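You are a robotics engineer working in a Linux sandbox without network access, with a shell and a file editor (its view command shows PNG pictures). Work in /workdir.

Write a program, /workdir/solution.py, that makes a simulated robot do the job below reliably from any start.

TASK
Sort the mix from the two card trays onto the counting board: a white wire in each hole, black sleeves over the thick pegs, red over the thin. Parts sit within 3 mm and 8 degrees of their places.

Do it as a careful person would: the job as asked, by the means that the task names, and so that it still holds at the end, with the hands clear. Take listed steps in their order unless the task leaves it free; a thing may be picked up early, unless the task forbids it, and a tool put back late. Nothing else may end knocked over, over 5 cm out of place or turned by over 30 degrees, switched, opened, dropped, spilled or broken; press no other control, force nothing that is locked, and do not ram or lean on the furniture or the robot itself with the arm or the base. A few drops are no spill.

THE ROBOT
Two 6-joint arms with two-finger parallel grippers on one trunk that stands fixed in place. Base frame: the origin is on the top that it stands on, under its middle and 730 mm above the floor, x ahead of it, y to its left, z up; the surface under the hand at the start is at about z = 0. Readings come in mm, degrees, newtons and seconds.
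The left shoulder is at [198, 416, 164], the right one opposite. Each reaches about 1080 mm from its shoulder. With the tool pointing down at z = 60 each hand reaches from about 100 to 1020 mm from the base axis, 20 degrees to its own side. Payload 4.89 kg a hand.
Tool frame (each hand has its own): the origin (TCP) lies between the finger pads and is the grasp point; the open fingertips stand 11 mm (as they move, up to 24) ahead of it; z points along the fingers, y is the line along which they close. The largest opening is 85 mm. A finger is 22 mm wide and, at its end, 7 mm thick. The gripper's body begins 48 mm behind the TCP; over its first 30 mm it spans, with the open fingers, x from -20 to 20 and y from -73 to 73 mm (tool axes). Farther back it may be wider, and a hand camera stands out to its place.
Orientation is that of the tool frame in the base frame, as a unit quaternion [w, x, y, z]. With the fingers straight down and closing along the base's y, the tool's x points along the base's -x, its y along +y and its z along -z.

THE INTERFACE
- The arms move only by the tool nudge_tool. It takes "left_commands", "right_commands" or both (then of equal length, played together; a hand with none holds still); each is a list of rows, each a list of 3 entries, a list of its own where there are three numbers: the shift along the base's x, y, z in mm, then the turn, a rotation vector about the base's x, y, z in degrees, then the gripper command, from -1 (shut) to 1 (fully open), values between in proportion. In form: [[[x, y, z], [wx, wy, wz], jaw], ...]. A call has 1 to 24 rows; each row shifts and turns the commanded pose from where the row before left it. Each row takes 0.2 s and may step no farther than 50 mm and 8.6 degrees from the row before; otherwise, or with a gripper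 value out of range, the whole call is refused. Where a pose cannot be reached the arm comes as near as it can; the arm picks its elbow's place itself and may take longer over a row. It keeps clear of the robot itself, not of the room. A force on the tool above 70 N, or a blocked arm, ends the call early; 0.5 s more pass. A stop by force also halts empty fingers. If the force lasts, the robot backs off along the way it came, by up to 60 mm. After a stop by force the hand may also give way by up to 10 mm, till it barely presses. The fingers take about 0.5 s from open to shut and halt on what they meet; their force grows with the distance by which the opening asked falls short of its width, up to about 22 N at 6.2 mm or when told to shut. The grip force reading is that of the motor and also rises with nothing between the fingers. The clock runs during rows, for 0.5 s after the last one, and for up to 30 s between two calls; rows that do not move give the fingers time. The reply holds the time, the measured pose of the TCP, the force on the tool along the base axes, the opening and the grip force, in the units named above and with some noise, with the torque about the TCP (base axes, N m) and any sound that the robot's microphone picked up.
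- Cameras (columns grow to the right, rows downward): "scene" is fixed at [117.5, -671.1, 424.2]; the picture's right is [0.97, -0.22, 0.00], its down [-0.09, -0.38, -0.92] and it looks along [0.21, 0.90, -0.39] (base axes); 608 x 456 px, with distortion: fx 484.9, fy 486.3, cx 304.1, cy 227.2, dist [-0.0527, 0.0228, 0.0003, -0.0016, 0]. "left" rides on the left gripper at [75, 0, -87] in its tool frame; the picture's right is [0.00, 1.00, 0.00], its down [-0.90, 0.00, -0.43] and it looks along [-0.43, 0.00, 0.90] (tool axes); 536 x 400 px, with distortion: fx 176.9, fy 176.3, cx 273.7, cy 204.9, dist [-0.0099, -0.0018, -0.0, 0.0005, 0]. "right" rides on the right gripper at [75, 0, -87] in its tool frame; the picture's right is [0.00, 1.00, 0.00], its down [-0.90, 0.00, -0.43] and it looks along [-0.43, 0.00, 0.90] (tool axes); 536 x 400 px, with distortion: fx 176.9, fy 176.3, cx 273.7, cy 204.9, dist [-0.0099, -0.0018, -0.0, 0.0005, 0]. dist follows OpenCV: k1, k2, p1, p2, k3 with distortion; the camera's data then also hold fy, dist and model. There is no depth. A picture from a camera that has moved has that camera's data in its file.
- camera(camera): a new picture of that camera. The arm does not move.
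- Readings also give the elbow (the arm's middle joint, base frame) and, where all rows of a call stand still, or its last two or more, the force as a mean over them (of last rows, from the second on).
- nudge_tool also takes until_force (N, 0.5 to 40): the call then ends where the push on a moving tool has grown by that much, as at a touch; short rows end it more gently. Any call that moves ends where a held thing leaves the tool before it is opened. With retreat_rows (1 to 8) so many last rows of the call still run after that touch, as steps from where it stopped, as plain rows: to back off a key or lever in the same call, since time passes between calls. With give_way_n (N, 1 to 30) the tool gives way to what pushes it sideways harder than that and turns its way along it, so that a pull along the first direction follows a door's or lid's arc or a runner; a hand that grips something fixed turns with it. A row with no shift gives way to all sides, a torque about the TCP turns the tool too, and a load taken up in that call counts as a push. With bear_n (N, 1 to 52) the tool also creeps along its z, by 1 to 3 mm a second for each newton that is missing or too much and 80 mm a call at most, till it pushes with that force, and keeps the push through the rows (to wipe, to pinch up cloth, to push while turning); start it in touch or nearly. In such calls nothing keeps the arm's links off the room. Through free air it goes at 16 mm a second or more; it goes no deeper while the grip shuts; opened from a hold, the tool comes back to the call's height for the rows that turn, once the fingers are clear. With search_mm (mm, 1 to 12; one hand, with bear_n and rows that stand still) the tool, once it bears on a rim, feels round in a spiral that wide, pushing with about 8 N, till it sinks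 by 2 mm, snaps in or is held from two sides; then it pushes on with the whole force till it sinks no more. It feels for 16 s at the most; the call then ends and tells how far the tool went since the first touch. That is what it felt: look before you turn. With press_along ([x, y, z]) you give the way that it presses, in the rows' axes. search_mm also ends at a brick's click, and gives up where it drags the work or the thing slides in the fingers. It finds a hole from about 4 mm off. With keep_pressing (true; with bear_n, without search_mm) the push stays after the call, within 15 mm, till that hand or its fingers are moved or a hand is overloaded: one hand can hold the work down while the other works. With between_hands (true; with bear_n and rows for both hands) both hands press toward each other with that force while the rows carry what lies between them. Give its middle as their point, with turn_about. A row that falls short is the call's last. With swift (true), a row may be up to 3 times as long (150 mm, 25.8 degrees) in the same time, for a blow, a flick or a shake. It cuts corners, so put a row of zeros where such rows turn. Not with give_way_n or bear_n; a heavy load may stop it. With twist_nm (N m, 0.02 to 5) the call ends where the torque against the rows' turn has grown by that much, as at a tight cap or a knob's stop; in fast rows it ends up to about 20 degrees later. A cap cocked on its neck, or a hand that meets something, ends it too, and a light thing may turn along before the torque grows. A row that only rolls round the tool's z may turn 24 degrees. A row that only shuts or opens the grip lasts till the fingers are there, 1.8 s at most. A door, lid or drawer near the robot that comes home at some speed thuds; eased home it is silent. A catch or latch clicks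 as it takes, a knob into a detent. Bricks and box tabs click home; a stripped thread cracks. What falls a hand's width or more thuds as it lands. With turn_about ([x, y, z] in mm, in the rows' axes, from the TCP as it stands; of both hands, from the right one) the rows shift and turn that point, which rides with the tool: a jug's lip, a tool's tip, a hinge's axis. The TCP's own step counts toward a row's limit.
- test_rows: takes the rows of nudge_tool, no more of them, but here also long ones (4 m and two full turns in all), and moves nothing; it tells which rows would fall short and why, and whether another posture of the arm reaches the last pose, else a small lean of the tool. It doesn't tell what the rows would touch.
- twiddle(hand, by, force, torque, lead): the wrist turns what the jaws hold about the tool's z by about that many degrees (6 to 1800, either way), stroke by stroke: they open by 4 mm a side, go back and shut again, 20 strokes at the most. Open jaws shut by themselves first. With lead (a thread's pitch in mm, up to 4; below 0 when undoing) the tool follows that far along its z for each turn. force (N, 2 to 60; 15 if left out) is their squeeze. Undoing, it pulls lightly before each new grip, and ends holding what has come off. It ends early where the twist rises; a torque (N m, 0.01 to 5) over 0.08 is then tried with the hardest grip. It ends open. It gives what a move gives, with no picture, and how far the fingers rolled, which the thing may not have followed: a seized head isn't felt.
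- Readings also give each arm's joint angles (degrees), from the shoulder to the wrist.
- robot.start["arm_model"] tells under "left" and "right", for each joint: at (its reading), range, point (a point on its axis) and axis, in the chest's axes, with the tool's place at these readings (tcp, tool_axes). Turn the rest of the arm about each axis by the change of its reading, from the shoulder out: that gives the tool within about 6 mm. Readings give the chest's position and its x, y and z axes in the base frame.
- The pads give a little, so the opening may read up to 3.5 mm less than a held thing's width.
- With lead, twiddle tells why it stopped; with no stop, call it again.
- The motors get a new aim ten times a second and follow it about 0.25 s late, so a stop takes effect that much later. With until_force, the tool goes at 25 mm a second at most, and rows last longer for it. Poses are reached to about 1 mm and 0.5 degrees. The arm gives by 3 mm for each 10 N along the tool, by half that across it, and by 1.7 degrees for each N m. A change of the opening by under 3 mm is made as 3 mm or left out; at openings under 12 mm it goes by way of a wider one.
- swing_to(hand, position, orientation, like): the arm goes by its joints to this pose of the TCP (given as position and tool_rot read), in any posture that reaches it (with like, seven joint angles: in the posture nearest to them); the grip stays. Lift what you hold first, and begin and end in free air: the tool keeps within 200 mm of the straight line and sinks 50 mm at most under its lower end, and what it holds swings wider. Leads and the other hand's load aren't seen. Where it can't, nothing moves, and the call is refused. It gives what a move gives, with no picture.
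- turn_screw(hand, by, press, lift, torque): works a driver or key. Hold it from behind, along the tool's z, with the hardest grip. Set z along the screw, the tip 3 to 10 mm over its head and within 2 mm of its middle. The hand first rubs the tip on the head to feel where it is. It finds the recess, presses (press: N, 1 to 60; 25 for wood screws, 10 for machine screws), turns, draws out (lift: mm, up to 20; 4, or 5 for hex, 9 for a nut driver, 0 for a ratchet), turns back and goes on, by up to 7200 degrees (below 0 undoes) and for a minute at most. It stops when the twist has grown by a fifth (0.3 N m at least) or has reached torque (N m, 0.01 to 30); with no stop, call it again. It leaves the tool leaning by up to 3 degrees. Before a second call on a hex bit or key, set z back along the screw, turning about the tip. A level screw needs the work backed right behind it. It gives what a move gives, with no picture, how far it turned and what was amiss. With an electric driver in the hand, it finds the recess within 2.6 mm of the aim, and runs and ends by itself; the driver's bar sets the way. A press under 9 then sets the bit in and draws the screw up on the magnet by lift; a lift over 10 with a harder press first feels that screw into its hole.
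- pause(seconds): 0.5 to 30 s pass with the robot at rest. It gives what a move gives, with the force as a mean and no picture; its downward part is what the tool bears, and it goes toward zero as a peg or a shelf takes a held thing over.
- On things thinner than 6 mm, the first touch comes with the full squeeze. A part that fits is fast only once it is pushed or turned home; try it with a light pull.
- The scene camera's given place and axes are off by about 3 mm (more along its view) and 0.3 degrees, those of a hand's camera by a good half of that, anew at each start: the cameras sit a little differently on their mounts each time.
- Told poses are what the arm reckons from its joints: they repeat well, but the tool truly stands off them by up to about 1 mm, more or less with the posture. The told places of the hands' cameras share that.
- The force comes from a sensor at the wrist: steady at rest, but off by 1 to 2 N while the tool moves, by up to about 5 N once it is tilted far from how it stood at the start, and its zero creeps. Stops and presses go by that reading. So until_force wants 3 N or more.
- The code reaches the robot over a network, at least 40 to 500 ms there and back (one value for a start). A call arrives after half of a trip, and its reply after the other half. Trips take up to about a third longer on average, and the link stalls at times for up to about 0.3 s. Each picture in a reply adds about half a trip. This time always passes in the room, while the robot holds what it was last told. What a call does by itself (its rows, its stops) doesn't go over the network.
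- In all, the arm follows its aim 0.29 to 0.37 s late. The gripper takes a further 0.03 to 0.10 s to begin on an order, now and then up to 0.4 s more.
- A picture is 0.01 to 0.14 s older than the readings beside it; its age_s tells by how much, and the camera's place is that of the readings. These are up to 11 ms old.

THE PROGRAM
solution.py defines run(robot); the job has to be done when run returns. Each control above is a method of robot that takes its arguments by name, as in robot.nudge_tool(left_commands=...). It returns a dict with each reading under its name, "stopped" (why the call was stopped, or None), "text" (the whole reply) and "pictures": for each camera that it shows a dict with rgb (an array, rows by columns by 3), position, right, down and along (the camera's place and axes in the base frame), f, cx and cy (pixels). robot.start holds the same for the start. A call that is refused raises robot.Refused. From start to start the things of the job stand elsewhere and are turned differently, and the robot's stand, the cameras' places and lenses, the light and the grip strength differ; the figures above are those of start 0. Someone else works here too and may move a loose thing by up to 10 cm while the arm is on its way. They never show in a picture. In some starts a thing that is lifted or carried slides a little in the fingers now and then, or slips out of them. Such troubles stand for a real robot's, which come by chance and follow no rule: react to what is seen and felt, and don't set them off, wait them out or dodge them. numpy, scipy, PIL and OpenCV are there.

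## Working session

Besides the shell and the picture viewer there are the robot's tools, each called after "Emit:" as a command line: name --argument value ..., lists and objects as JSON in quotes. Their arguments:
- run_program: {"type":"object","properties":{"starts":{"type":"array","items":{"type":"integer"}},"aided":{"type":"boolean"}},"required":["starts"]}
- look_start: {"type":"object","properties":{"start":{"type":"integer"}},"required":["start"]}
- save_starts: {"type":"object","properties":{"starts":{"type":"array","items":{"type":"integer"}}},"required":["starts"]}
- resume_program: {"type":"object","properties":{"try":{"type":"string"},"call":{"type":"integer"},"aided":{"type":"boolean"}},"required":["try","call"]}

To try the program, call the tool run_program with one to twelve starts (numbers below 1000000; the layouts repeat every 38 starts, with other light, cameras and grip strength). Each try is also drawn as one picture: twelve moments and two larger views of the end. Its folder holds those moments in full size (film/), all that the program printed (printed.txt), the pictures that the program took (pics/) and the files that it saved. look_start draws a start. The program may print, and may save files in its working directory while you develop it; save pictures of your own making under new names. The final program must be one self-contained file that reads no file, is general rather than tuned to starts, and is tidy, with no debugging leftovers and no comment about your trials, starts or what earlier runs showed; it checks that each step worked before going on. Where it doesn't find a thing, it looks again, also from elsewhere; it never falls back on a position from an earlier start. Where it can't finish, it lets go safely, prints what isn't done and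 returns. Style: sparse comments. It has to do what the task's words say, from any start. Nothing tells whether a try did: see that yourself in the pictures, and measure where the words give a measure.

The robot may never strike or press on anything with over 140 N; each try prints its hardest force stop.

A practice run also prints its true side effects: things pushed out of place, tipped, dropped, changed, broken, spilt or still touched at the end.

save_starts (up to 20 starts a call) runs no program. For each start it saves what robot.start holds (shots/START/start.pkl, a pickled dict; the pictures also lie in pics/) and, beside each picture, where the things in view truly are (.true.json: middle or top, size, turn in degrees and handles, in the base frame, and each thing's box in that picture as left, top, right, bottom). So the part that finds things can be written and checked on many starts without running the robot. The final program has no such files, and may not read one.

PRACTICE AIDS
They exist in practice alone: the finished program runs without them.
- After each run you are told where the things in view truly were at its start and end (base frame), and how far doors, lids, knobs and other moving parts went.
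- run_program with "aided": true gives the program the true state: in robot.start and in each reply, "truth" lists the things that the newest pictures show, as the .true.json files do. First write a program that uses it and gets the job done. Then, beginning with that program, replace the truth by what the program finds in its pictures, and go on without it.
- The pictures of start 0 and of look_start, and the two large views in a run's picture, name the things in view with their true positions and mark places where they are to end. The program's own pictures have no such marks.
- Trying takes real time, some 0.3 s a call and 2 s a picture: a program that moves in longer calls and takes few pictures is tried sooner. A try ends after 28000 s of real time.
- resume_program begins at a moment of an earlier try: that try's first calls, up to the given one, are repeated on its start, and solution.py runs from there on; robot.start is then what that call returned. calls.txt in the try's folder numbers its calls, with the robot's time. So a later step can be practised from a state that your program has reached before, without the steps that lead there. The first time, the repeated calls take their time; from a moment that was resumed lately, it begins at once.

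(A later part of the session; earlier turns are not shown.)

```bash
cd /workdir; cat src/a_geometry.py src/b_things.py
```

```text
"""Sort wires and sleeves from two card trays onto the counting board."""
from contextlib import suppress
from dataclasses import dataclass, replace
from itertools import islice, product

import cv2
import numpy as np
from scipy import ndimage
from scipy.optimize import least_squares
from scipy.spatial.transform import Rotation
from scipy.special import ndtr

X, Y, Z = np.eye(3)
SIDES = ("left", "right")


def turn(vector):
    return Rotation.from_rotvec(vector, degrees=True).as_matrix()


def turn_between(old, new):
    return Rotation.from_matrix(new @ np.swapaxes(old, -1, -2)).as_rotvec(degrees=True)


def unit(v):
    return v / np.linalg.norm(v, axis=-1, keepdims=True)


def heading(azimuth):
    return turn(azimuth * Z)[:, 0]


def azimuth_of(v):
    return np.degrees(np.arctan2(v[1], v[0]))


def leaning(azimuth, lean):
    """Tool axes with the fingers leaning toward azimuth; lean > 0 puts the camera underneath."""
    return turn(azimuth * Z) @ turn(-lean * Y) @ np.diag([-1.0, 1.0, -1.0])


@dataclass
class Pose:
    p: np.ndarray
    R: np.ndarray

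    def __call__(self, points):
        return np.asarray(points, float) @ self.R.T + self.p

    def local(self, points):
        return (np.asarray(points, float) - self.p) @ self.R

    def moved(self, shift):
        return Pose(self.p + shift, self.R)

    def __matmul__(self, other):
        return Pose(self(other.p), self.R @ other.R)

    def inverse(self):
        return Pose(-self.p @ self.R, self.R.T)

    def nudged(self, change):
        """Shifted by change[:3] and turned about its own origin by change[3:]."""
        return Pose(self.p + change[:3], turn(change[3:]) @ self.R)


def flat(x, y, yaw, z=0.0):
    return Pose(np.array([x, y, z], float), turn(yaw * Z))


# ---------------------------------------------------------------- arm model

SHOULDER = np.array([60.0, -420.0, 164.0])
MIRROR = {"right": np.array([1.0, 1.0, 1.0]), "left": np.array([1.0, -1.0, 1.0])}
UPPER_ARM, FOREARM, WRIST_SIDE, WRIST_LINK, HAND = 425.0, 392.0, 134.0, 100.0, 242.0
JOINT_RANGE = np.radians([[-160, -50, 15, -55, 20, -171], [160, 100, 157.5, 235, 160, 171]])
PAD_CORNERS = np.array([[11.0, 0, 24], [-11, 0, 24], [-11, 0, -13]])


def inverse(side, pose):
    """Joint angles (elbow up) of a tool pose, or None if it is out of reach."""
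    m = MIRROR[side]
    x, z = pose.R[:, 0] * m, pose.R[:, 2] * m
    wrist = pose.p * m - HAND * z - SHOULDER
    radius = np.hypot(*wrist[:2])
    if radius <= WRIST_SIDE:
        return None
    pan = np.arctan2(wrist[1], wrist[0]) - np.arcsin(WRIST_SIDE / radius)
    out, across = np.array([[np.cos(pan), np.sin(pan), 0], [-np.sin(pan), np.cos(pan), 0]])
    pitch = np.arctan2(-z @ out, -z[2])
    link = out * np.cos(pitch) - Z * np.sin(pitch)
    a, b = (wrist - WRIST_LINK * link) @ np.array([out, Z]).T
    cosine = (a * a + b * b - UPPER_ARM**2 - FOREARM**2) / (2 * UPPER_ARM * FOREARM)
    if abs(cosine) >= 1:
        return None
    elbow = np.arccos(cosine)
    lift = np.arctan2(a, b) - np.arctan2(FOREARM * np.sin(elbow), UPPER_ARM + FOREARM * cosine)
    roll = np.arctan2(-x @ np.cross(z, link), -x @ link)
    return np.array([pan, lift, elbow, lift + elbow - pitch, np.arccos(z @ across), roll])


def in_range(q):
    return q is not None and bool(np.all((q > JOINT_RANGE[0]) & (q < JOINT_RANGE[1])))


def forward(side, q):
    """For rows of joint angles: tool places, tool axes and the centres of the arm's spheres."""
    q = np.atleast_2d(q).T[..., None]
    out = np.cos(q[0]) * X + np.sin(q[0]) * Y
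    across = np.cos(q[0]) * Y - np.sin(q[0]) * X
    pitch = q[1] + q[2] - q[3]
    shoulder = SHOULDER + 0 * out
    elbow = shoulder + UPPER_ARM * (np.sin(q[1]) * out + np.cos(q[1]) * Z)
    end = elbow + FOREARM * (np.sin(q[1] + q[2]) * out + np.cos(q[1] + q[2]) * Z)
    link = np.cos(pitch) * out - np.sin(pitch) * Z
    z = np.cos(q[4]) * across - np.sin(q[4]) * (np.cos(pitch) * Z + np.sin(pitch) * out)
    x = -np.cos(q[5]) * link - np.sin(q[5]) * np.cross(z, link)
    bend = end + WRIST_SIDE * across
    wrist = bend + WRIST_LINK * link
    tubes = [(shoulder - 140 * Z, shoulder + 20 * Z),
             (shoulder + 38 * across, shoulder + 158 * across),
             (shoulder + 138 * across, elbow + 138 * across),
             (elbow + 27 * across, elbow + 147 * across),
             (elbow + 7 * across, end + 7 * across),
             (end - 13 * across, bend),
             (bend - 10 * link, wrist + 10 * link),
             (wrist - 20 * z, wrist + 110 * z)]
    m = MIRROR[side]
    centres = np.concatenate([np.linspace(a, b, n, axis=1) for (a, b), n in zip(tubes, TUBE_COUNTS)], 1)
    return (wrist + HAND * z) * m, np.stack([x * m, np.cross(z * m, x * m), z * m], -1), centres * m


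TUBE_COUNTS = [5, 4, 12, 4, 14, 5, 5, 6]
TUBE_RADII = np.repeat([65.0, 60, 52, 56, 40, 41, 41, 41], TUBE_COUNTS)
TUBE_MARGINS = np.repeat([15.0, 15, 18, 18, 32, 26, 10, 10], TUBE_COUNTS)
TUBE = np.repeat(np.arange(8), TUBE_COUNTS)


def hand_spheres(width):
    """Spheres (x, y, z, radius) that cover the nearly shut gripper and its camera, in tool axes."""
    half = width / 2
    finger = [(x, half + y, z, 0.5) for y in (0.5, 6.5) for x, z in
              [(x, 23.5) for x in np.linspace(-10.5, 10.5, 8)]
              + [(x, z) for x in (-10.5, 10.5) for z in (20, 16, 11, 5, -2, -10)]]
    finger += [(x, half + 9, z, 4) for x in (-7, 0, 7) for z in (16, 10, 3, -5)]
    finger += [(x, half + y, -20, 9) for x in (-6, 6) for y in (9, 22)]
    finger += [(x, half + 10, z, 9) for x in (-11, 11) for z in (-36, -50, -65, -80)]
    finger += [(0, y, z, 14) for y, z in ((half + 28, -34), (half / 2 + 38, -47), (half / 2 + 48, -62), (40, -80))]
    body = [(0, 0, -70, 22), (0, 0, -105, 40), (-42, -9, -95, 17), (-42, 9, -95, 17), (-42, 0, -110, 22),
            (82, 0, -98, 22), (60, 0, -112, 12), (45, 0, -122, 12)]
    return np.array(finger + [(x, -y, z, r) for x, y, z, r in finger] + body, float)


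# ---------------------------------------------------------------- the things

BOARD_HALF, BOARD_TOP, STRIP_FRONT, STRIP_TOP = np.array([77.0, 135.0]), 14.0, 49.0, 34.0
LABELS = [(-66.0, -52.0), (-14.0, 0.0)]
TRAY_HALF, TRAY_FLOOR, TRAY_RIM = np.array([108.0, 117.5]), 4.0, 20.0
RAIL_OFFSET, RAIL_HALF, RAIL_TOP = 17.0, np.array([3.0, 100.0]), 12.0
CARD_WIDTH, CARD_DEPTH, CARD_HEIGHT, CARD_LEAN = 420.0, 193.0, 265.0, 28.0


@dataclass(frozen=True)
class Kind:
    name: str
    length: float
    radius: float
    tint: tuple     # colour weights under which it stands out from card and wood
    row: float      # of its places, in board axes
    count: int
    mouth: float    # height of the hole's rim or the peg's tip
    depth: float    # how far past that to put it before letting go
    squeeze: float  # opening to ask for when holding it
    holds: tuple    # distances from its upper end at which to take it

    @property
    def opening(self):
        return 2 * self.radius + 8.5


WIRE = Kind("white wire", 58, 1.2, (-1.5, 0, 2.5), row=63, count=6, mouth=STRIP_TOP, depth=13,
            squeeze=0, holds=(23, 26, 20, 29, 16))
BLACK = Kind("black sleeve", 29, 5.75, (-1.2, 0, 0.6), row=9, count=6, mouth=34.5, depth=9, squeeze=10, holds=(9,))
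RED = Kind("red sleeve", 23, 3.75, (1, -1.6, 0.6), row=-41, count=4, mouth=30, depth=9, squeeze=0, holds=(5,))
KINDS = (WIRE, BLACK, RED)


@dataclass(eq=False)
class Part:
    kind: Kind
    centre: np.ndarray
    axis: np.ndarray

    @property
    def tip(self):
        return self.centre + self.axis * self.kind.length / 2

    @property
    def standing(self):
        return abs(self.axis[2]) > 0.9

    @property
    def faint(self):
        """Whether this is a wire on the white bench."""
        return self.kind is WIRE and self.centre[2] < 2
```

```bash
cd /workdir; cat src/c_vision.py
```

```text
# ---------------------------------------------------------------- vision

# Outlines of the gripper in a hand camera's picture (right half, as slopes from the optical axis).
SHUT_OUTLINE = np.array([(0, 0.35), (0, 0.06), (0.12, 0.06), (0.26, 0.26), (1.35, 0.92), (1.35, 1.3)])
OPEN_OUTLINE = np.array([(0.3, 0.6), (0.3, 0.1), (0.54, 0.1), (0.7, 0.35), (1.6, 0.9), (1.6, 1.3)])
BORDER = 40


class View:
    """A picture, white-balanced, with the pose of the camera that took it."""

    def __init__(self, picture, pose, opening, balance=1.0):
        self.rgb = (picture["rgb"] * balance).astype(np.float32)
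        self.pose = pose
        self.focal = np.array([picture["f"], picture.get("fy", picture["f"])])
        self.middle = np.array([picture["cx"], picture["cy"]]) - 0.5
        self.distortion = picture.get("dist", np.zeros(5))
        half = OPEN_OUTLINE if opening > 70 else SHUT_OUTLINE + [max(opening - 3, 0) / 270, 0]
        outline = np.r_[half, half[::-1] * [-1, 1]] * self.focal + self.middle
        self.free = cv2.fillPoly(np.ones(self.rgb.shape[:2], np.float32), [outline.astype(np.int32)], 0)

    def hide(self, spheres):
        """Leave out the pixels that these spheres cover."""
        rows, columns = self.free.shape
        slopes = (level_grid((2, 2), (columns, rows), 0, 4)[..., :2] - self.middle) / self.focal
        rays = unit(np.dstack([slopes, np.ones(slopes.shape[:2])]))
        centres = self.pose.local(spheres[:, :3])
        tangent = np.sqrt(np.maximum((centres**2).sum(1) - (spheres[:, 3] + 10) ** 2, 1))
        covered = (rays @ centres.T > tangent).any(2).T
        self.free[cv2.resize(np.uint8(covered), (columns, rows), interpolation=cv2.INTER_NEAREST) > 0] = 0

    def project(self, points):
        c = self.pose.local(points)
        depth = np.maximum(c[..., 2], 1e-3)
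        x, y = np.clip(c[..., 0] / depth, -2.2, 2.2), np.clip(c[..., 1] / depth, -2.2, 2.2)
        k1, k2, p1, p2, k3 = self.distortion
        r2 = x * x + y * y
        gain = 1 + r2 * (k1 + r2 * (k2 + r2 * k3))
        bent = [x * gain + 2 * p1 * x * y + p2 * (r2 + 2 * x * x), y * gain + 2 * p2 * x * y + p1 * (r2 + 2 * y * y)]
        return np.stack(bent, -1) * self.focal + self.middle

    def sees(self, points):
        return sample(self.free, self.project(points)) > 0.99

    def look(self, points):
        """Colours at these points, and which of them are in the picture and clear of the gripper."""
        pixels = self.project(points)
        return sample(self.rgb, pixels), sample(self.free, pixels) > 0.99


def sample(image, pixels):
    grid = np.asarray(pixels, np.float32).reshape(-1, pixels.shape[-2] if pixels.ndim > 1 else 1, 2)
    values = cv2.remap(image, grid, None, cv2.INTER_LINEAR)
    return values.reshape(pixels.shape[:-1] + image.shape[2:])


def level_grid(low, high, height, step):
    x, y = np.meshgrid(np.arange(low[0], high[0], step), np.arange(low[1], high[1], step), indexing="ij")
    return np.stack([x, y, np.full(x.shape, float(height))], -1)


def white_balance(views):
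    """Gains that make the bench top grey."""
    grid = level_grid((100, -300), (550, 700), 0, 10)
    colours = np.concatenate([rgb[seen] for rgb, seen in (view.look(grid) for view in views)])
    colours = colours[(colours[:, 2] > np.median(colours[:, 2])) & (colours.max(1) < 252)]
    tint = np.median(colours / colours.mean(1, keepdims=True), axis=0)
    return 1 / tint


def edge_points(edges, spacing):
    """Points along edges (start, end, way to the bright side), with those directions."""
    rows = []
    for start, end, bright in np.array(edges, float):
        length = np.linalg.norm(end - start)
        margin = min(2.5, 0.25 * length) / length
        for share in np.linspace(margin, 1 - margin, max(3, int(length / spacing))):
            rows.append((start + share * (end - start), (end - start) / length, bright))
    return np.array(rows).transpose(1, 0, 2)


def brightness(rgb):
    return rgb[..., 1:].mean(-1)


def paleness(rgb):
    return 200 * rgb[..., 2] / (rgb[..., 0] + 5)


def find_edges(view, shade, points, along, bright, reach):
    """The strongest step to bright across each edge point: pixel, normal and whether one was found."""
    pixels = view.project(points)
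    tangent = unit(view.project(points + 0.1 * along) - pixels + 1e-9)
    normal = tangent[:, ::-1] * [1, -1]
    normal *= np.sign(((view.project(points + 0.1 * bright) - pixels) * normal).sum(1, keepdims=True))
    steps = np.arange(-reach - 0.75, reach + 0.8, 0.25)
    grey = shade(view.rgb)
    probes = (pixels[:, None, None] + steps[:, None, None] * normal[:, None, None]
              + np.array([[-1], [0], [1]]) * tangent[:, None, None])
    profile = ndimage.map_coordinates(grey, [probes[..., 1], probes[..., 0]], mode="nearest").mean(2)
    slope = profile[:, 6:] - profile[:, :-6]
    best = slope.argmax(1)
    found = (best > 0) & (best < slope.shape[1] - 1) & (slope.max(1) > 0.07 * profile.max(1) + 2)
    best = best.clip(1, slope.shape[1] - 2)
    before, peak, after = (slope[np.arange(len(best)), best + k] for k in (-1, 0, 1))
    offset = steps[best + 3] + 0.125 * (before - after) / np.minimum(before - 2 * peak + after, -1e-6)
    return pixels + offset[:, None] * normal, normal, found


def fit_edges(sightings, pose, spread, reaches, shade=brightness, masked=True):
    """Move a rigid thing until its edges (in its own axes, per view) meet those in the pictures.

    Returns the new pose and the share of edge points that agree with it."""
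    change = np.zeros(6)
    for reach in reaches:
        now = pose.nudged(change)
        matches, tried = [], 0
        for view, (points, along, bright) in sightings:
            pixels, normal, found = find_edges(view, shade, now(points), along @ now.R.T, bright @ now.R.T, reach)
            seen = view.sees(now(points)) | (not masked)
            tried += seen.sum()
            matches.append((view, points[found & seen], pixels[found & seen], normal[found & seen]))

        def misses(change):
            moved = pose.nudged(change)
            return np.concatenate([((v.project(moved(p)) - px) * n).sum(1) for v, p, px, n in matches])

        def cost(change):
            miss = misses(change) / (0.15 * reach)
            return np.r_[np.sign(miss) * np.sqrt(np.log1p(miss**2)), change / spread]

        change = least_squares(cost, change, x_scale=spread, max_nfev=15).x
    return pose.nudged(change), (np.abs(misses(change)) < 0.6).sum() / max(tried, 30)


def calibrate(views, opening):
    """The camera's pose in tool axes, from where the open fingertips show (views in tool axes)."""
    near, far, edges = 8.9, -10.5, []
    for s in (-1, 1):
        y = s * opening / 2
        edges += [((near, y + s, 0), (near, y + 6 * s, 0), Z), ((near, y, 0), (far, y, 0), Z),
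                  ((far, y, 0), (far, y, -14), -s * Y)]
    sightings = [(view, edge_points(edges, 1.5)) for view in views]
    tips, spread, fits = 11.0 * Z, np.array([2, 2, 3, 0.02, 0.02, 0.02]), []
    for guess in product((0, 3, -3), (0, 3, -3), (0, 5, -5)):
        fits.append(fit_edges(sightings, Pose(tips + guess, np.eye(3)), spread, (5, 2.5, 1.5, 1.5), masked=False))
        if fits[-1][1] > 0.9:
            break
    seen, share = max(fits, key=lambda fit: fit[1])
    return views[0].pose.moved(tips - seen.p), share


def box_outline(eye, low, high, sides):
    """Top edges of a box that stand against a brighter ground, as seen from eye."""
    edges = []
    for axis, sign in sides:
        start, end = np.array([low[0], low[1], high[2]], float), np.array(high, float)
        start[axis] = end[axis] = (high if sign > 0 else low)[axis]
        if sign * (eye[axis] - start[axis]) > 0:
            start[2] = end[2] = low[2]
        edges.append((start, end, sign * np.eye(3)[axis]))
    return edges


def tray_edges(eye):
    sides = [(0, -1), (0, 1), (1, -1), (1, 1)]
    return edge_points(box_outline(eye, [*-TRAY_HALF, 0], [*TRAY_HALF, TRAY_RIM], sides), 6)


def board_edges(eye):
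    (x, y), top = BOARD_HALF, BOARD_TOP
    outline = box_outline(eye, [-x, -y, 0], [STRIP_FRONT - 25, y, top], [(0, -1), (1, -1), (1, 1)])
    outline += box_outline(eye, [STRIP_FRONT, -y, 0], [x, y, STRIP_TOP], [(0, 1), (1, -1), (1, 1)])
    edges = [edge for edge in outline if edge[0][2] > 0]
    edges += box_outline(eye, [STRIP_FRONT, -y, top], [x, y, STRIP_TOP], [(0, -1)])
    panels = [[(a, -50, top), (b, -50, top), (b, 50, top), (a, 50, top)] for a, b in LABELS]
    if STRIP_FRONT - eye[0] > 0.25 * eye[2]:
        panels.append([(STRIP_FRONT, s, z) for s, z in ((-50, 17), (-50, 31), (50, 31), (50, 17))])
    for corners in np.array(panels, float):
        for a, b in zip(corners, np.roll(corners, 1, 0)):
            edges.append((a, b, unit(corners.mean(0) - (a + b) / 2)))
    return edge_points(edges, 4)


def fit_board(views, pose, spread, reaches):
    return fit_edges([(v, board_edges(pose.local(v.pose.p))) for v in views], pose, np.array(spread), reaches)


def refit_board(view, pose):
    return fit_board([view], pose, [2, 2, 2, 0.3, 0.3, 0.3], (4, 2, 1.5))


def fit_tray(views, pose):
    sightings = [(v, tray_edges(pose.local(v.pose.p))) for v in views]
    return fit_edges(sightings, pose, np.array([6, 6, 0.01, 0.01, 0.01, 3]), (4, 2.5, 2), paleness)


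def board_tints(x, y):
    tints = np.zeros(x.shape + (2,), np.float32)
    on = (abs(x) < BOARD_HALF[0]) & (abs(y) < BOARD_HALF[1])
    tints[on] = 0.27, 0.12
    tints[on & (x > STRIP_FRONT)] = 0.30, 0.22
    for a, b in LABELS:
        tints[(x > a) & (x < b) & (abs(y) < 50)] = 0.1, 0.05
    return tints, (abs(x) < BOARD_HALF[0] + 16) & (abs(y) < BOARD_HALF[1] + 16)


def tray_tints(x, y):
    on = (abs(x) < TRAY_HALF[0]) & (abs(y) < TRAY_HALF[1])
    return on[..., None] * np.float32([0.18, 0.06]), (abs(x) < TRAY_HALF[0] + 16) & (abs(y) < TRAY_HALF[1] + 16)


def match_tints(views, template, yaws, count):
    """The best places on the bench for a flat pattern of brown tints."""
    step, half = 5.0, 38
    grid = level_grid((-120, -520), (860, 960), BOARD_TOP, step)
    total, weight = 0, 0
    for view in views:
        rgb, seen = view.look(grid)
        tints = (rgb[..., :1] - rgb[..., [2, 1]]) / (rgb.sum(2, keepdims=True) + 10)
        total, weight = total + tints.clip(0, 0.35) * seen[..., None], weight + seen[..., None]
    tints = np.float32(total / np.maximum(weight, 1))
    around = level_grid([-half * step] * 2, [half * step + 1] * 2, 0, step)
    scores = []
    for yaw in yaws:
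        local = flat(0, 0, yaw).local(around)
        pattern, mask = template(local[..., 0], local[..., 1])
        mask = np.float32(mask)[..., None].repeat(2, 2)
        scores.append(-cv2.matchTemplate(tints, pattern, cv2.TM_SQDIFF, mask=mask) / (pattern**2).sum())
    scores, places = np.array(scores), grid[half:-half, half:-half]
    poses = []
    for _ in range(count):
        k, i, j = np.unravel_index(scores.argmax(), scores.shape)
        poses.append(flat(*places[i, j, :2], yaws[k]))
        scores[:, np.linalg.norm(places - places[i, j], axis=2) < 150] = -np.inf
    return poses


def find_board(views):
    guesses = match_tints(views, board_tints, np.arange(-100, 100, 4), 3)
    fits = [fit_board(views, guess, [6, 6, 0.01, 0.01, 0.01, 3], (4, 2.5, 1.5)) for guess in guesses]
    return max(fits, key=lambda fit: fit[1])


def find_trays(views):
    """Likely trays with the share of their edges that show, the likeliest first."""
    guesses = match_tints(views, tray_tints, np.arange(-90, 90, 4), 6)
    return sorted((fit_tray(views, guess) for guess in guesses), key=lambda fit: -fit[1])


def shifted(image, azimuth, along, across=0):
    """The image without its border, read at an offset along and across a direction."""
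    i, j = (turn(azimuth * Z)[:2, :2] @ [along, across]).round().astype(int) + BORDER
    return image[i:i + image.shape[0] - 2 * BORDER, j:j + image.shape[1] - 2 * BORDER]


def best_lines(grid, rate, step, least):
    """Centres and axes at which rate(azimuth) peaks, the clearest first."""
    scores = np.array([rate(azimuth) for azimuth in range(0, 180, step)])
    best, found = scores.max(0), []
    while best.max() > least and len(found) < 20:
        i, j = np.unravel_index(best.argmax(), best.shape)
        found.append((grid[i + BORDER, j + BORDER], heading(step * scores[:, i, j].argmax())))
        cv2.circle(best, (int(j), int(i)), 14, 0, -1)
    return found


def spot_parts(view, kind, low, high, height):
    """Lying parts of one kind in a rectangle of the bench, by their colour."""
    grid = level_grid(low - BORDER, high + BORDER, height, 1.0)
    rgb, seen = view.look(grid)
    if not seen.any():
        return []
    score = cv2.GaussianBlur(rgb @ np.float32(kind.tint) / np.median(rgb[seen][:, 0]), (0, 0), 0.4 + kind.radius / 4)
    score[~seen] = np.nan
    half, flank = kind.length / 2, 1.25 * kind.radius + 3.5
    stations = np.linspace(-1, 1, 5) * (half - 4)

    def rate(azimuth):
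        inside = np.sort([shifted(score, azimuth, s) for s in stations], axis=0)
        around = [sum(shifted(score, azimuth, s, side * flank) for s in stations[::2]) / 3 for side in (-1, 1)]
        around += [shifted(score, azimuth, side * (half + flank - 1)) for side in (-1, 1)]
        return np.nan_to_num(inside[:2].mean(0) - np.max(around, axis=0) + 0 * inside[-1])

    return best_lines(grid, rate, 4 if kind is WIRE else 12, 0.12)


def spot_faint_wires(view, low, high):
    """Wires on the white bench, by the fine lines of shade that they draw there; these show only from close by."""
    grid = level_grid(low - BORDER, high + BORDER, WIRE.radius, 1.0)
    rgb, seen = view.look(grid)
    light = np.log(cv2.GaussianBlur(rgb, (0, 0), 0.7) + 10)
    ground = ndimage.median_filter(light, (11, 11, 1))
    bare = seen & (np.ptp(ground, axis=2) < 0.16) & (ground[..., 1] > np.percentile(ground[..., 1], 90) - 0.9)
    fine = ((light - ground) @ np.float32([[0, -2], [1, 0], [0, 2]])).clip(-0.04, 0.04)
    fine *= cv2.erode(np.float32(bare), np.ones((13, 13)))[..., None]

    def rate(azimuth):
        stroke = np.histogramdd(np.outer(np.linspace(-7, 7, 50), heading(azimuth)[:2]), 15, [(-7.5, 7.5)] * 2)[0]
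        lines = np.sqrt(cv2.blur((cv2.filter2D(fine, -1, stroke / 50) ** 2).sum(2), (3, 3)).clip(0))
        inside = np.sort([shifted(lines, azimuth, s) for s in (-21, -7, 7, 21)], axis=0)
        return (inside[:3].mean(0) + inside[0]) / 2 - np.maximum(*(shifted(lines, azimuth, s) for s in (-39, 39)))

    return best_lines(grid, rate, 3, 0.016)


def outline_distance(view, kind, centre, axis, pixels):
    """Signed distance of pixels from the outline of a part (negative inside)."""
    across = unit(np.cross(axis, centre - view.pose.p))
    angles = np.linspace(0, 2 * np.pi, 20, endpoint=False)[:, None]
    ring = kind.radius * (np.cos(angles) * across + np.sin(angles) * np.cross(axis, across))
    rims = view.project(np.r_[ring + axis * kind.length / 2, ring - axis * kind.length / 2] + centre)
    hull = rims[cv2.convexHull(np.float32(rims), returnPoints=False)[:, 0]]
    normals = unit((np.roll(hull, -1, 0) - hull)[:, ::-1] * [1, -1] + 1e-12)
    return (pixels @ normals.T - (hull * normals).sum(1)).max(1)


def fit_part(view, kind, place, spread, blurs=(2.0, 0.8)):
    """Fit the outline of a part, whose centre and axis are place(change), to the picture.

    Returns the change, the contrast to the ground and the share of variation that the outline explains."""
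    change = np.zeros(len(spread))
    for blur in blurs:
        centre, axis = place(change)
        ends = view.project(centre + np.outer([-0.5, 0.5], axis * kind.length))
        margin = 3 + 2.5 * blur
        size = margin + 2 + 1.5 * kind.radius * view.focal[0] / np.linalg.norm(centre - view.pose.p)
        low, high = np.maximum(ends.min(0) - size, 0), np.minimum(ends.max(0) + size, view.free.shape[::-1])
        pixels = level_grid(low.astype(int), high.astype(int), 0, 1)[..., :2].reshape(-1, 2)
        pixels = pixels[outline_distance(view, kind, centre, axis, pixels) < margin]
        column, row = pixels.astype(int).T
        usable = view.free[row, column] > 0
        if usable.sum() < max(20, 0.6 * len(usable)):
            return change, 0.0, 0.0
        pixels, column, row = pixels[usable], column[usable], row[usable]
        image = cv2.GaussianBlur(view.rgb @ np.float32(kind.tint), (0, 0), max(blur - 0.6, 0.1))
        score = image[row, column] / np.percentile(view.rgb[row, column, 0], 75)
        score -= score.mean()

        def explain(change):
            cover = ndtr(-outline_distance(view, kind, *place(change), pixels) / blur)
            cover -= cover.mean()
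            contrast = max(cover @ score, 0) / (cover @ cover + 1e-9)
            return contrast, score - contrast * cover

        def cost(change):
            return np.r_[explain(change)[1] / score.std(), change / spread]

        change = least_squares(cost, change, x_scale=spread, max_nfev=15).x
    contrast, rest = explain(change)
    return change, contrast, 1 - rest.var() / score.var()


def fit_loose(view, part, blurs=(2.0, 0.8)):
    def place(change):
        return part.centre + [change[0], change[1], 0], turn(change[2] * Z) @ part.axis

    change, contrast, explained = fit_part(view, part.kind, place, np.array([4.0, 4.0, 15.0]), blurs)
    return Part(part.kind, *place(change)), contrast, explained


def gauge(view, tool, load):
    """A held sleeve, in tool axes, as the picture shows it from its bore and its lower end; None if they don't show."""
    eye, kind, step = tool.local(view.pose.p) * [1, 0, 1], load.kind, 0.05
    pinch = load.centre + (kind.holds[0] - 2 - kind.length / 2) * load.axis

    def moved(change):
        rotation = turn(change[2] * Y)
        shift = change[0] * load.axis + change[1] * np.cross(Y, load.axis)
        return Part(kind, pinch + rotation @ (load.centre - pinch) + shift, rotation @ load.axis)

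    def sights(part):
        rim = kind.radius * np.cross(Y, part.axis)
        rays = np.array([2 * part.centre - part.tip, part.tip + rim, part.tip - rim]) - eye
        angles = np.degrees(np.arctan2(-rays[:, 0], rays[:, 2]))
        return np.array([angles[0], angles[1:].max()])

    def around(centre, offset):
        return np.interp(centre + offset, angles, profile)

    angles = np.arange(15, 58, step)
    rays = turn(-angles[:, None] * Y)[:, :, 2]
    points = eye + 120 * rays[:, None] + np.linspace(-0.3, 0.3, 5)[:, None] * kind.radius * Y
    profile = ndimage.gaussian_filter1d(sample(view.rgb, view.project(tool(points)))[..., 1].mean(1), 0.2 / step)
    offsets, wall = np.arange(-4, 4, step), 0.38 * kind.radius
    bores, ends = sights(load)[:, None] + offsets
    darkness = np.log((np.minimum(around(bores, -wall), around(bores, wall)) + 10) / (around(bores, 0) + 10))
    bore = (darkness - 0.02 * offsets**2).argmax()
    rise = (around(ends, 0.5) - around(ends, -0.5)) / around(ends, 1).max() * (ends > bores[bore] + 1.8 * wall)
    end = (rise - 0.02 * offsets**2).argmax()
    gauge.debug = darkness[bore], rise[end], offsets[bore], offsets[end]
    if darkness[bore] < 0.2 or rise[end] < 0.1:
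        return None
    seen, spread = np.array([bores[bore], ends[end]]), np.array([2.0, 0.8, 4.0])
    return moved(least_squares(lambda c: np.r_[(sights(moved(c)) - seen) / 0.15, c / spread], np.zeros(3)).x)


def wire_shows(view, board, slot):
    """Whether a thin line rises out of this hole; only the stretch that shows clear of the hole counts."""
    mouth = board(slot.at(STRIP_TOP))
    sight = mouth - view.pose.p
    across, steepness = unit(np.cross(Z, sight)), -sight[2] / np.linalg.norm(sight[:2])
    offsets, slants = np.meshgrid(np.arange(-2, 2.1, 0.5), np.arange(-0.12, 0.13, 0.02))
    heights = np.linspace(4.5, 10.5, 5)[:, None, None] * np.clip(steepness, 1, 3.2)
    line = mouth + heights[..., None] * Z + (offsets + heights * slants)[..., None] * across
    wire, left, right = (np.log(view.look(line + side * 3.5 * across)[0] + 10) for side in (0, -1, 1))
    ridge = ((wire - left) * (wire - right)).sum(-1)
    if steepness > 1.5:
        ridge *= wire[..., 2] > left[..., 2]
    wire_shows.debug = np.sqrt(np.median(ridge, axis=0).max().clip(0))
    return wire_shows.debug > np.interp(steepness, (1.8, 2.5), (0.16, 0.45))


def is_seated(view, board, slot):
    if slot.kind is WIRE:
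        return wire_shows(view, board, slot)
    seated = Part(slot.kind, board(slot.at(BOARD_TOP + slot.kind.length / 2)), -Z)
    seen, contrast, explained = fit_loose(view, seated)
    is_seated.debug = contrast, explained, np.linalg.norm(seen.centre - seated.centre)
    return (explained > 0.55 and contrast > (0.3 if slot.kind is BLACK else 0.15)
            and np.linalg.norm(seen.centre - seated.centre) < 3.5)


def tall_points(first, second):
    """Edge points of whatever stands high on the bench, by stereo between two views."""
    eye = first.pose.p
    ground = level_grid(eye[:2] - [200, 600], eye[:2] + [900, 600], 0, 4.0)
    heights = eye[2] * (1 - 1 / np.linspace(1, eye[2] / (eye[2] - CARD_HEIGHT), 50))

    def texture(view):
        grey = np.log(view.rgb.mean(2) + 15)
        return np.dstack([cv2.GaussianBlur(grey, (0, 0), 0.9) - cv2.GaussianBlur(grey, (0, 0), 3), view.free])

    def mean(image):
        return cv2.blur(image, (7, 7))

    own, free = np.moveaxis(sample(texture(first), first.project(ground)), -1, 0)
    keep = (mean(own * own) > 0.03**2) & (mean(free) > 0.99)
    image, scores = texture(second), []
    for height in heights:
        other, free = np.moveaxis(sample(image, second.project(eye + (ground - eye) * (1 - height / eye[2]))), -1, 0)
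        scores.append((2 * mean(own * other) / (mean(own * own + other * other) + 1e-6) * (mean(free) > 0.99))[keep])
    scores = np.array(scores)
    best, top = scores.argmax(0), scores.max(0)
    rival = np.where(abs(np.arange(len(heights))[:, None] - best) > 3, scores, -1).max(0)
    sure = (top > 0.85) & (rival < top - 0.15) & (heights[best] > 45)
    return eye + (ground[keep][sure] - eye) * (1 - heights[best[sure], None] / eye[2])


def find_card(points, facing):
    """The middle of the leaning card's foot and its half width (wider where its ends are in doubt)."""
    def depths(yaw):
        return points @ (heading(yaw) - np.tan(np.radians(CARD_LEAN)) * Z)

    yaws, bins = facing + np.arange(-45, 46), np.arange(0, 1000, 3)
    votes = np.array([np.convolve(np.histogram(depths(yaw), bins)[0], [1, 1, 1], "same") for yaw in yaws])
    k, i = np.unravel_index(votes.argmax(), votes.shape)
    if votes.max() < 300:
        return None
    foot = flat(*(bins[i] + 1.5) * heading(yaws[k])[:2], yaws[k])
    sideways = foot.local(points[abs(depths(yaws[k]) - bins[i] - 1.5) < 5])[:, 1]
    middles = np.arange(-900, 900, 5)
    held = (abs(sideways - middles[:, None]) < CARD_WIDTH / 2).sum(1)
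    middles = middles[held >= 0.995 * held.max()]
    return Pose(foot(middles.mean() * Y), foot.R), (CARD_WIDTH + np.ptp(middles)) / 2


def never_bare(views, grid):
    """Where on the bench the views show something, but none of them the bare top."""
    shown = bare = np.zeros(grid.shape[:2], bool)
    for view in views:
        rgb, seen = view.look(grid)
        light = rgb.mean(2)
        grey = np.ptp(rgb, axis=2) < 0.18 * light
        shown, bare = shown | seen, bare | (seen & grey & (light > 0.4 * np.median(light[seen & grey])))
    return shown & ~bare
```

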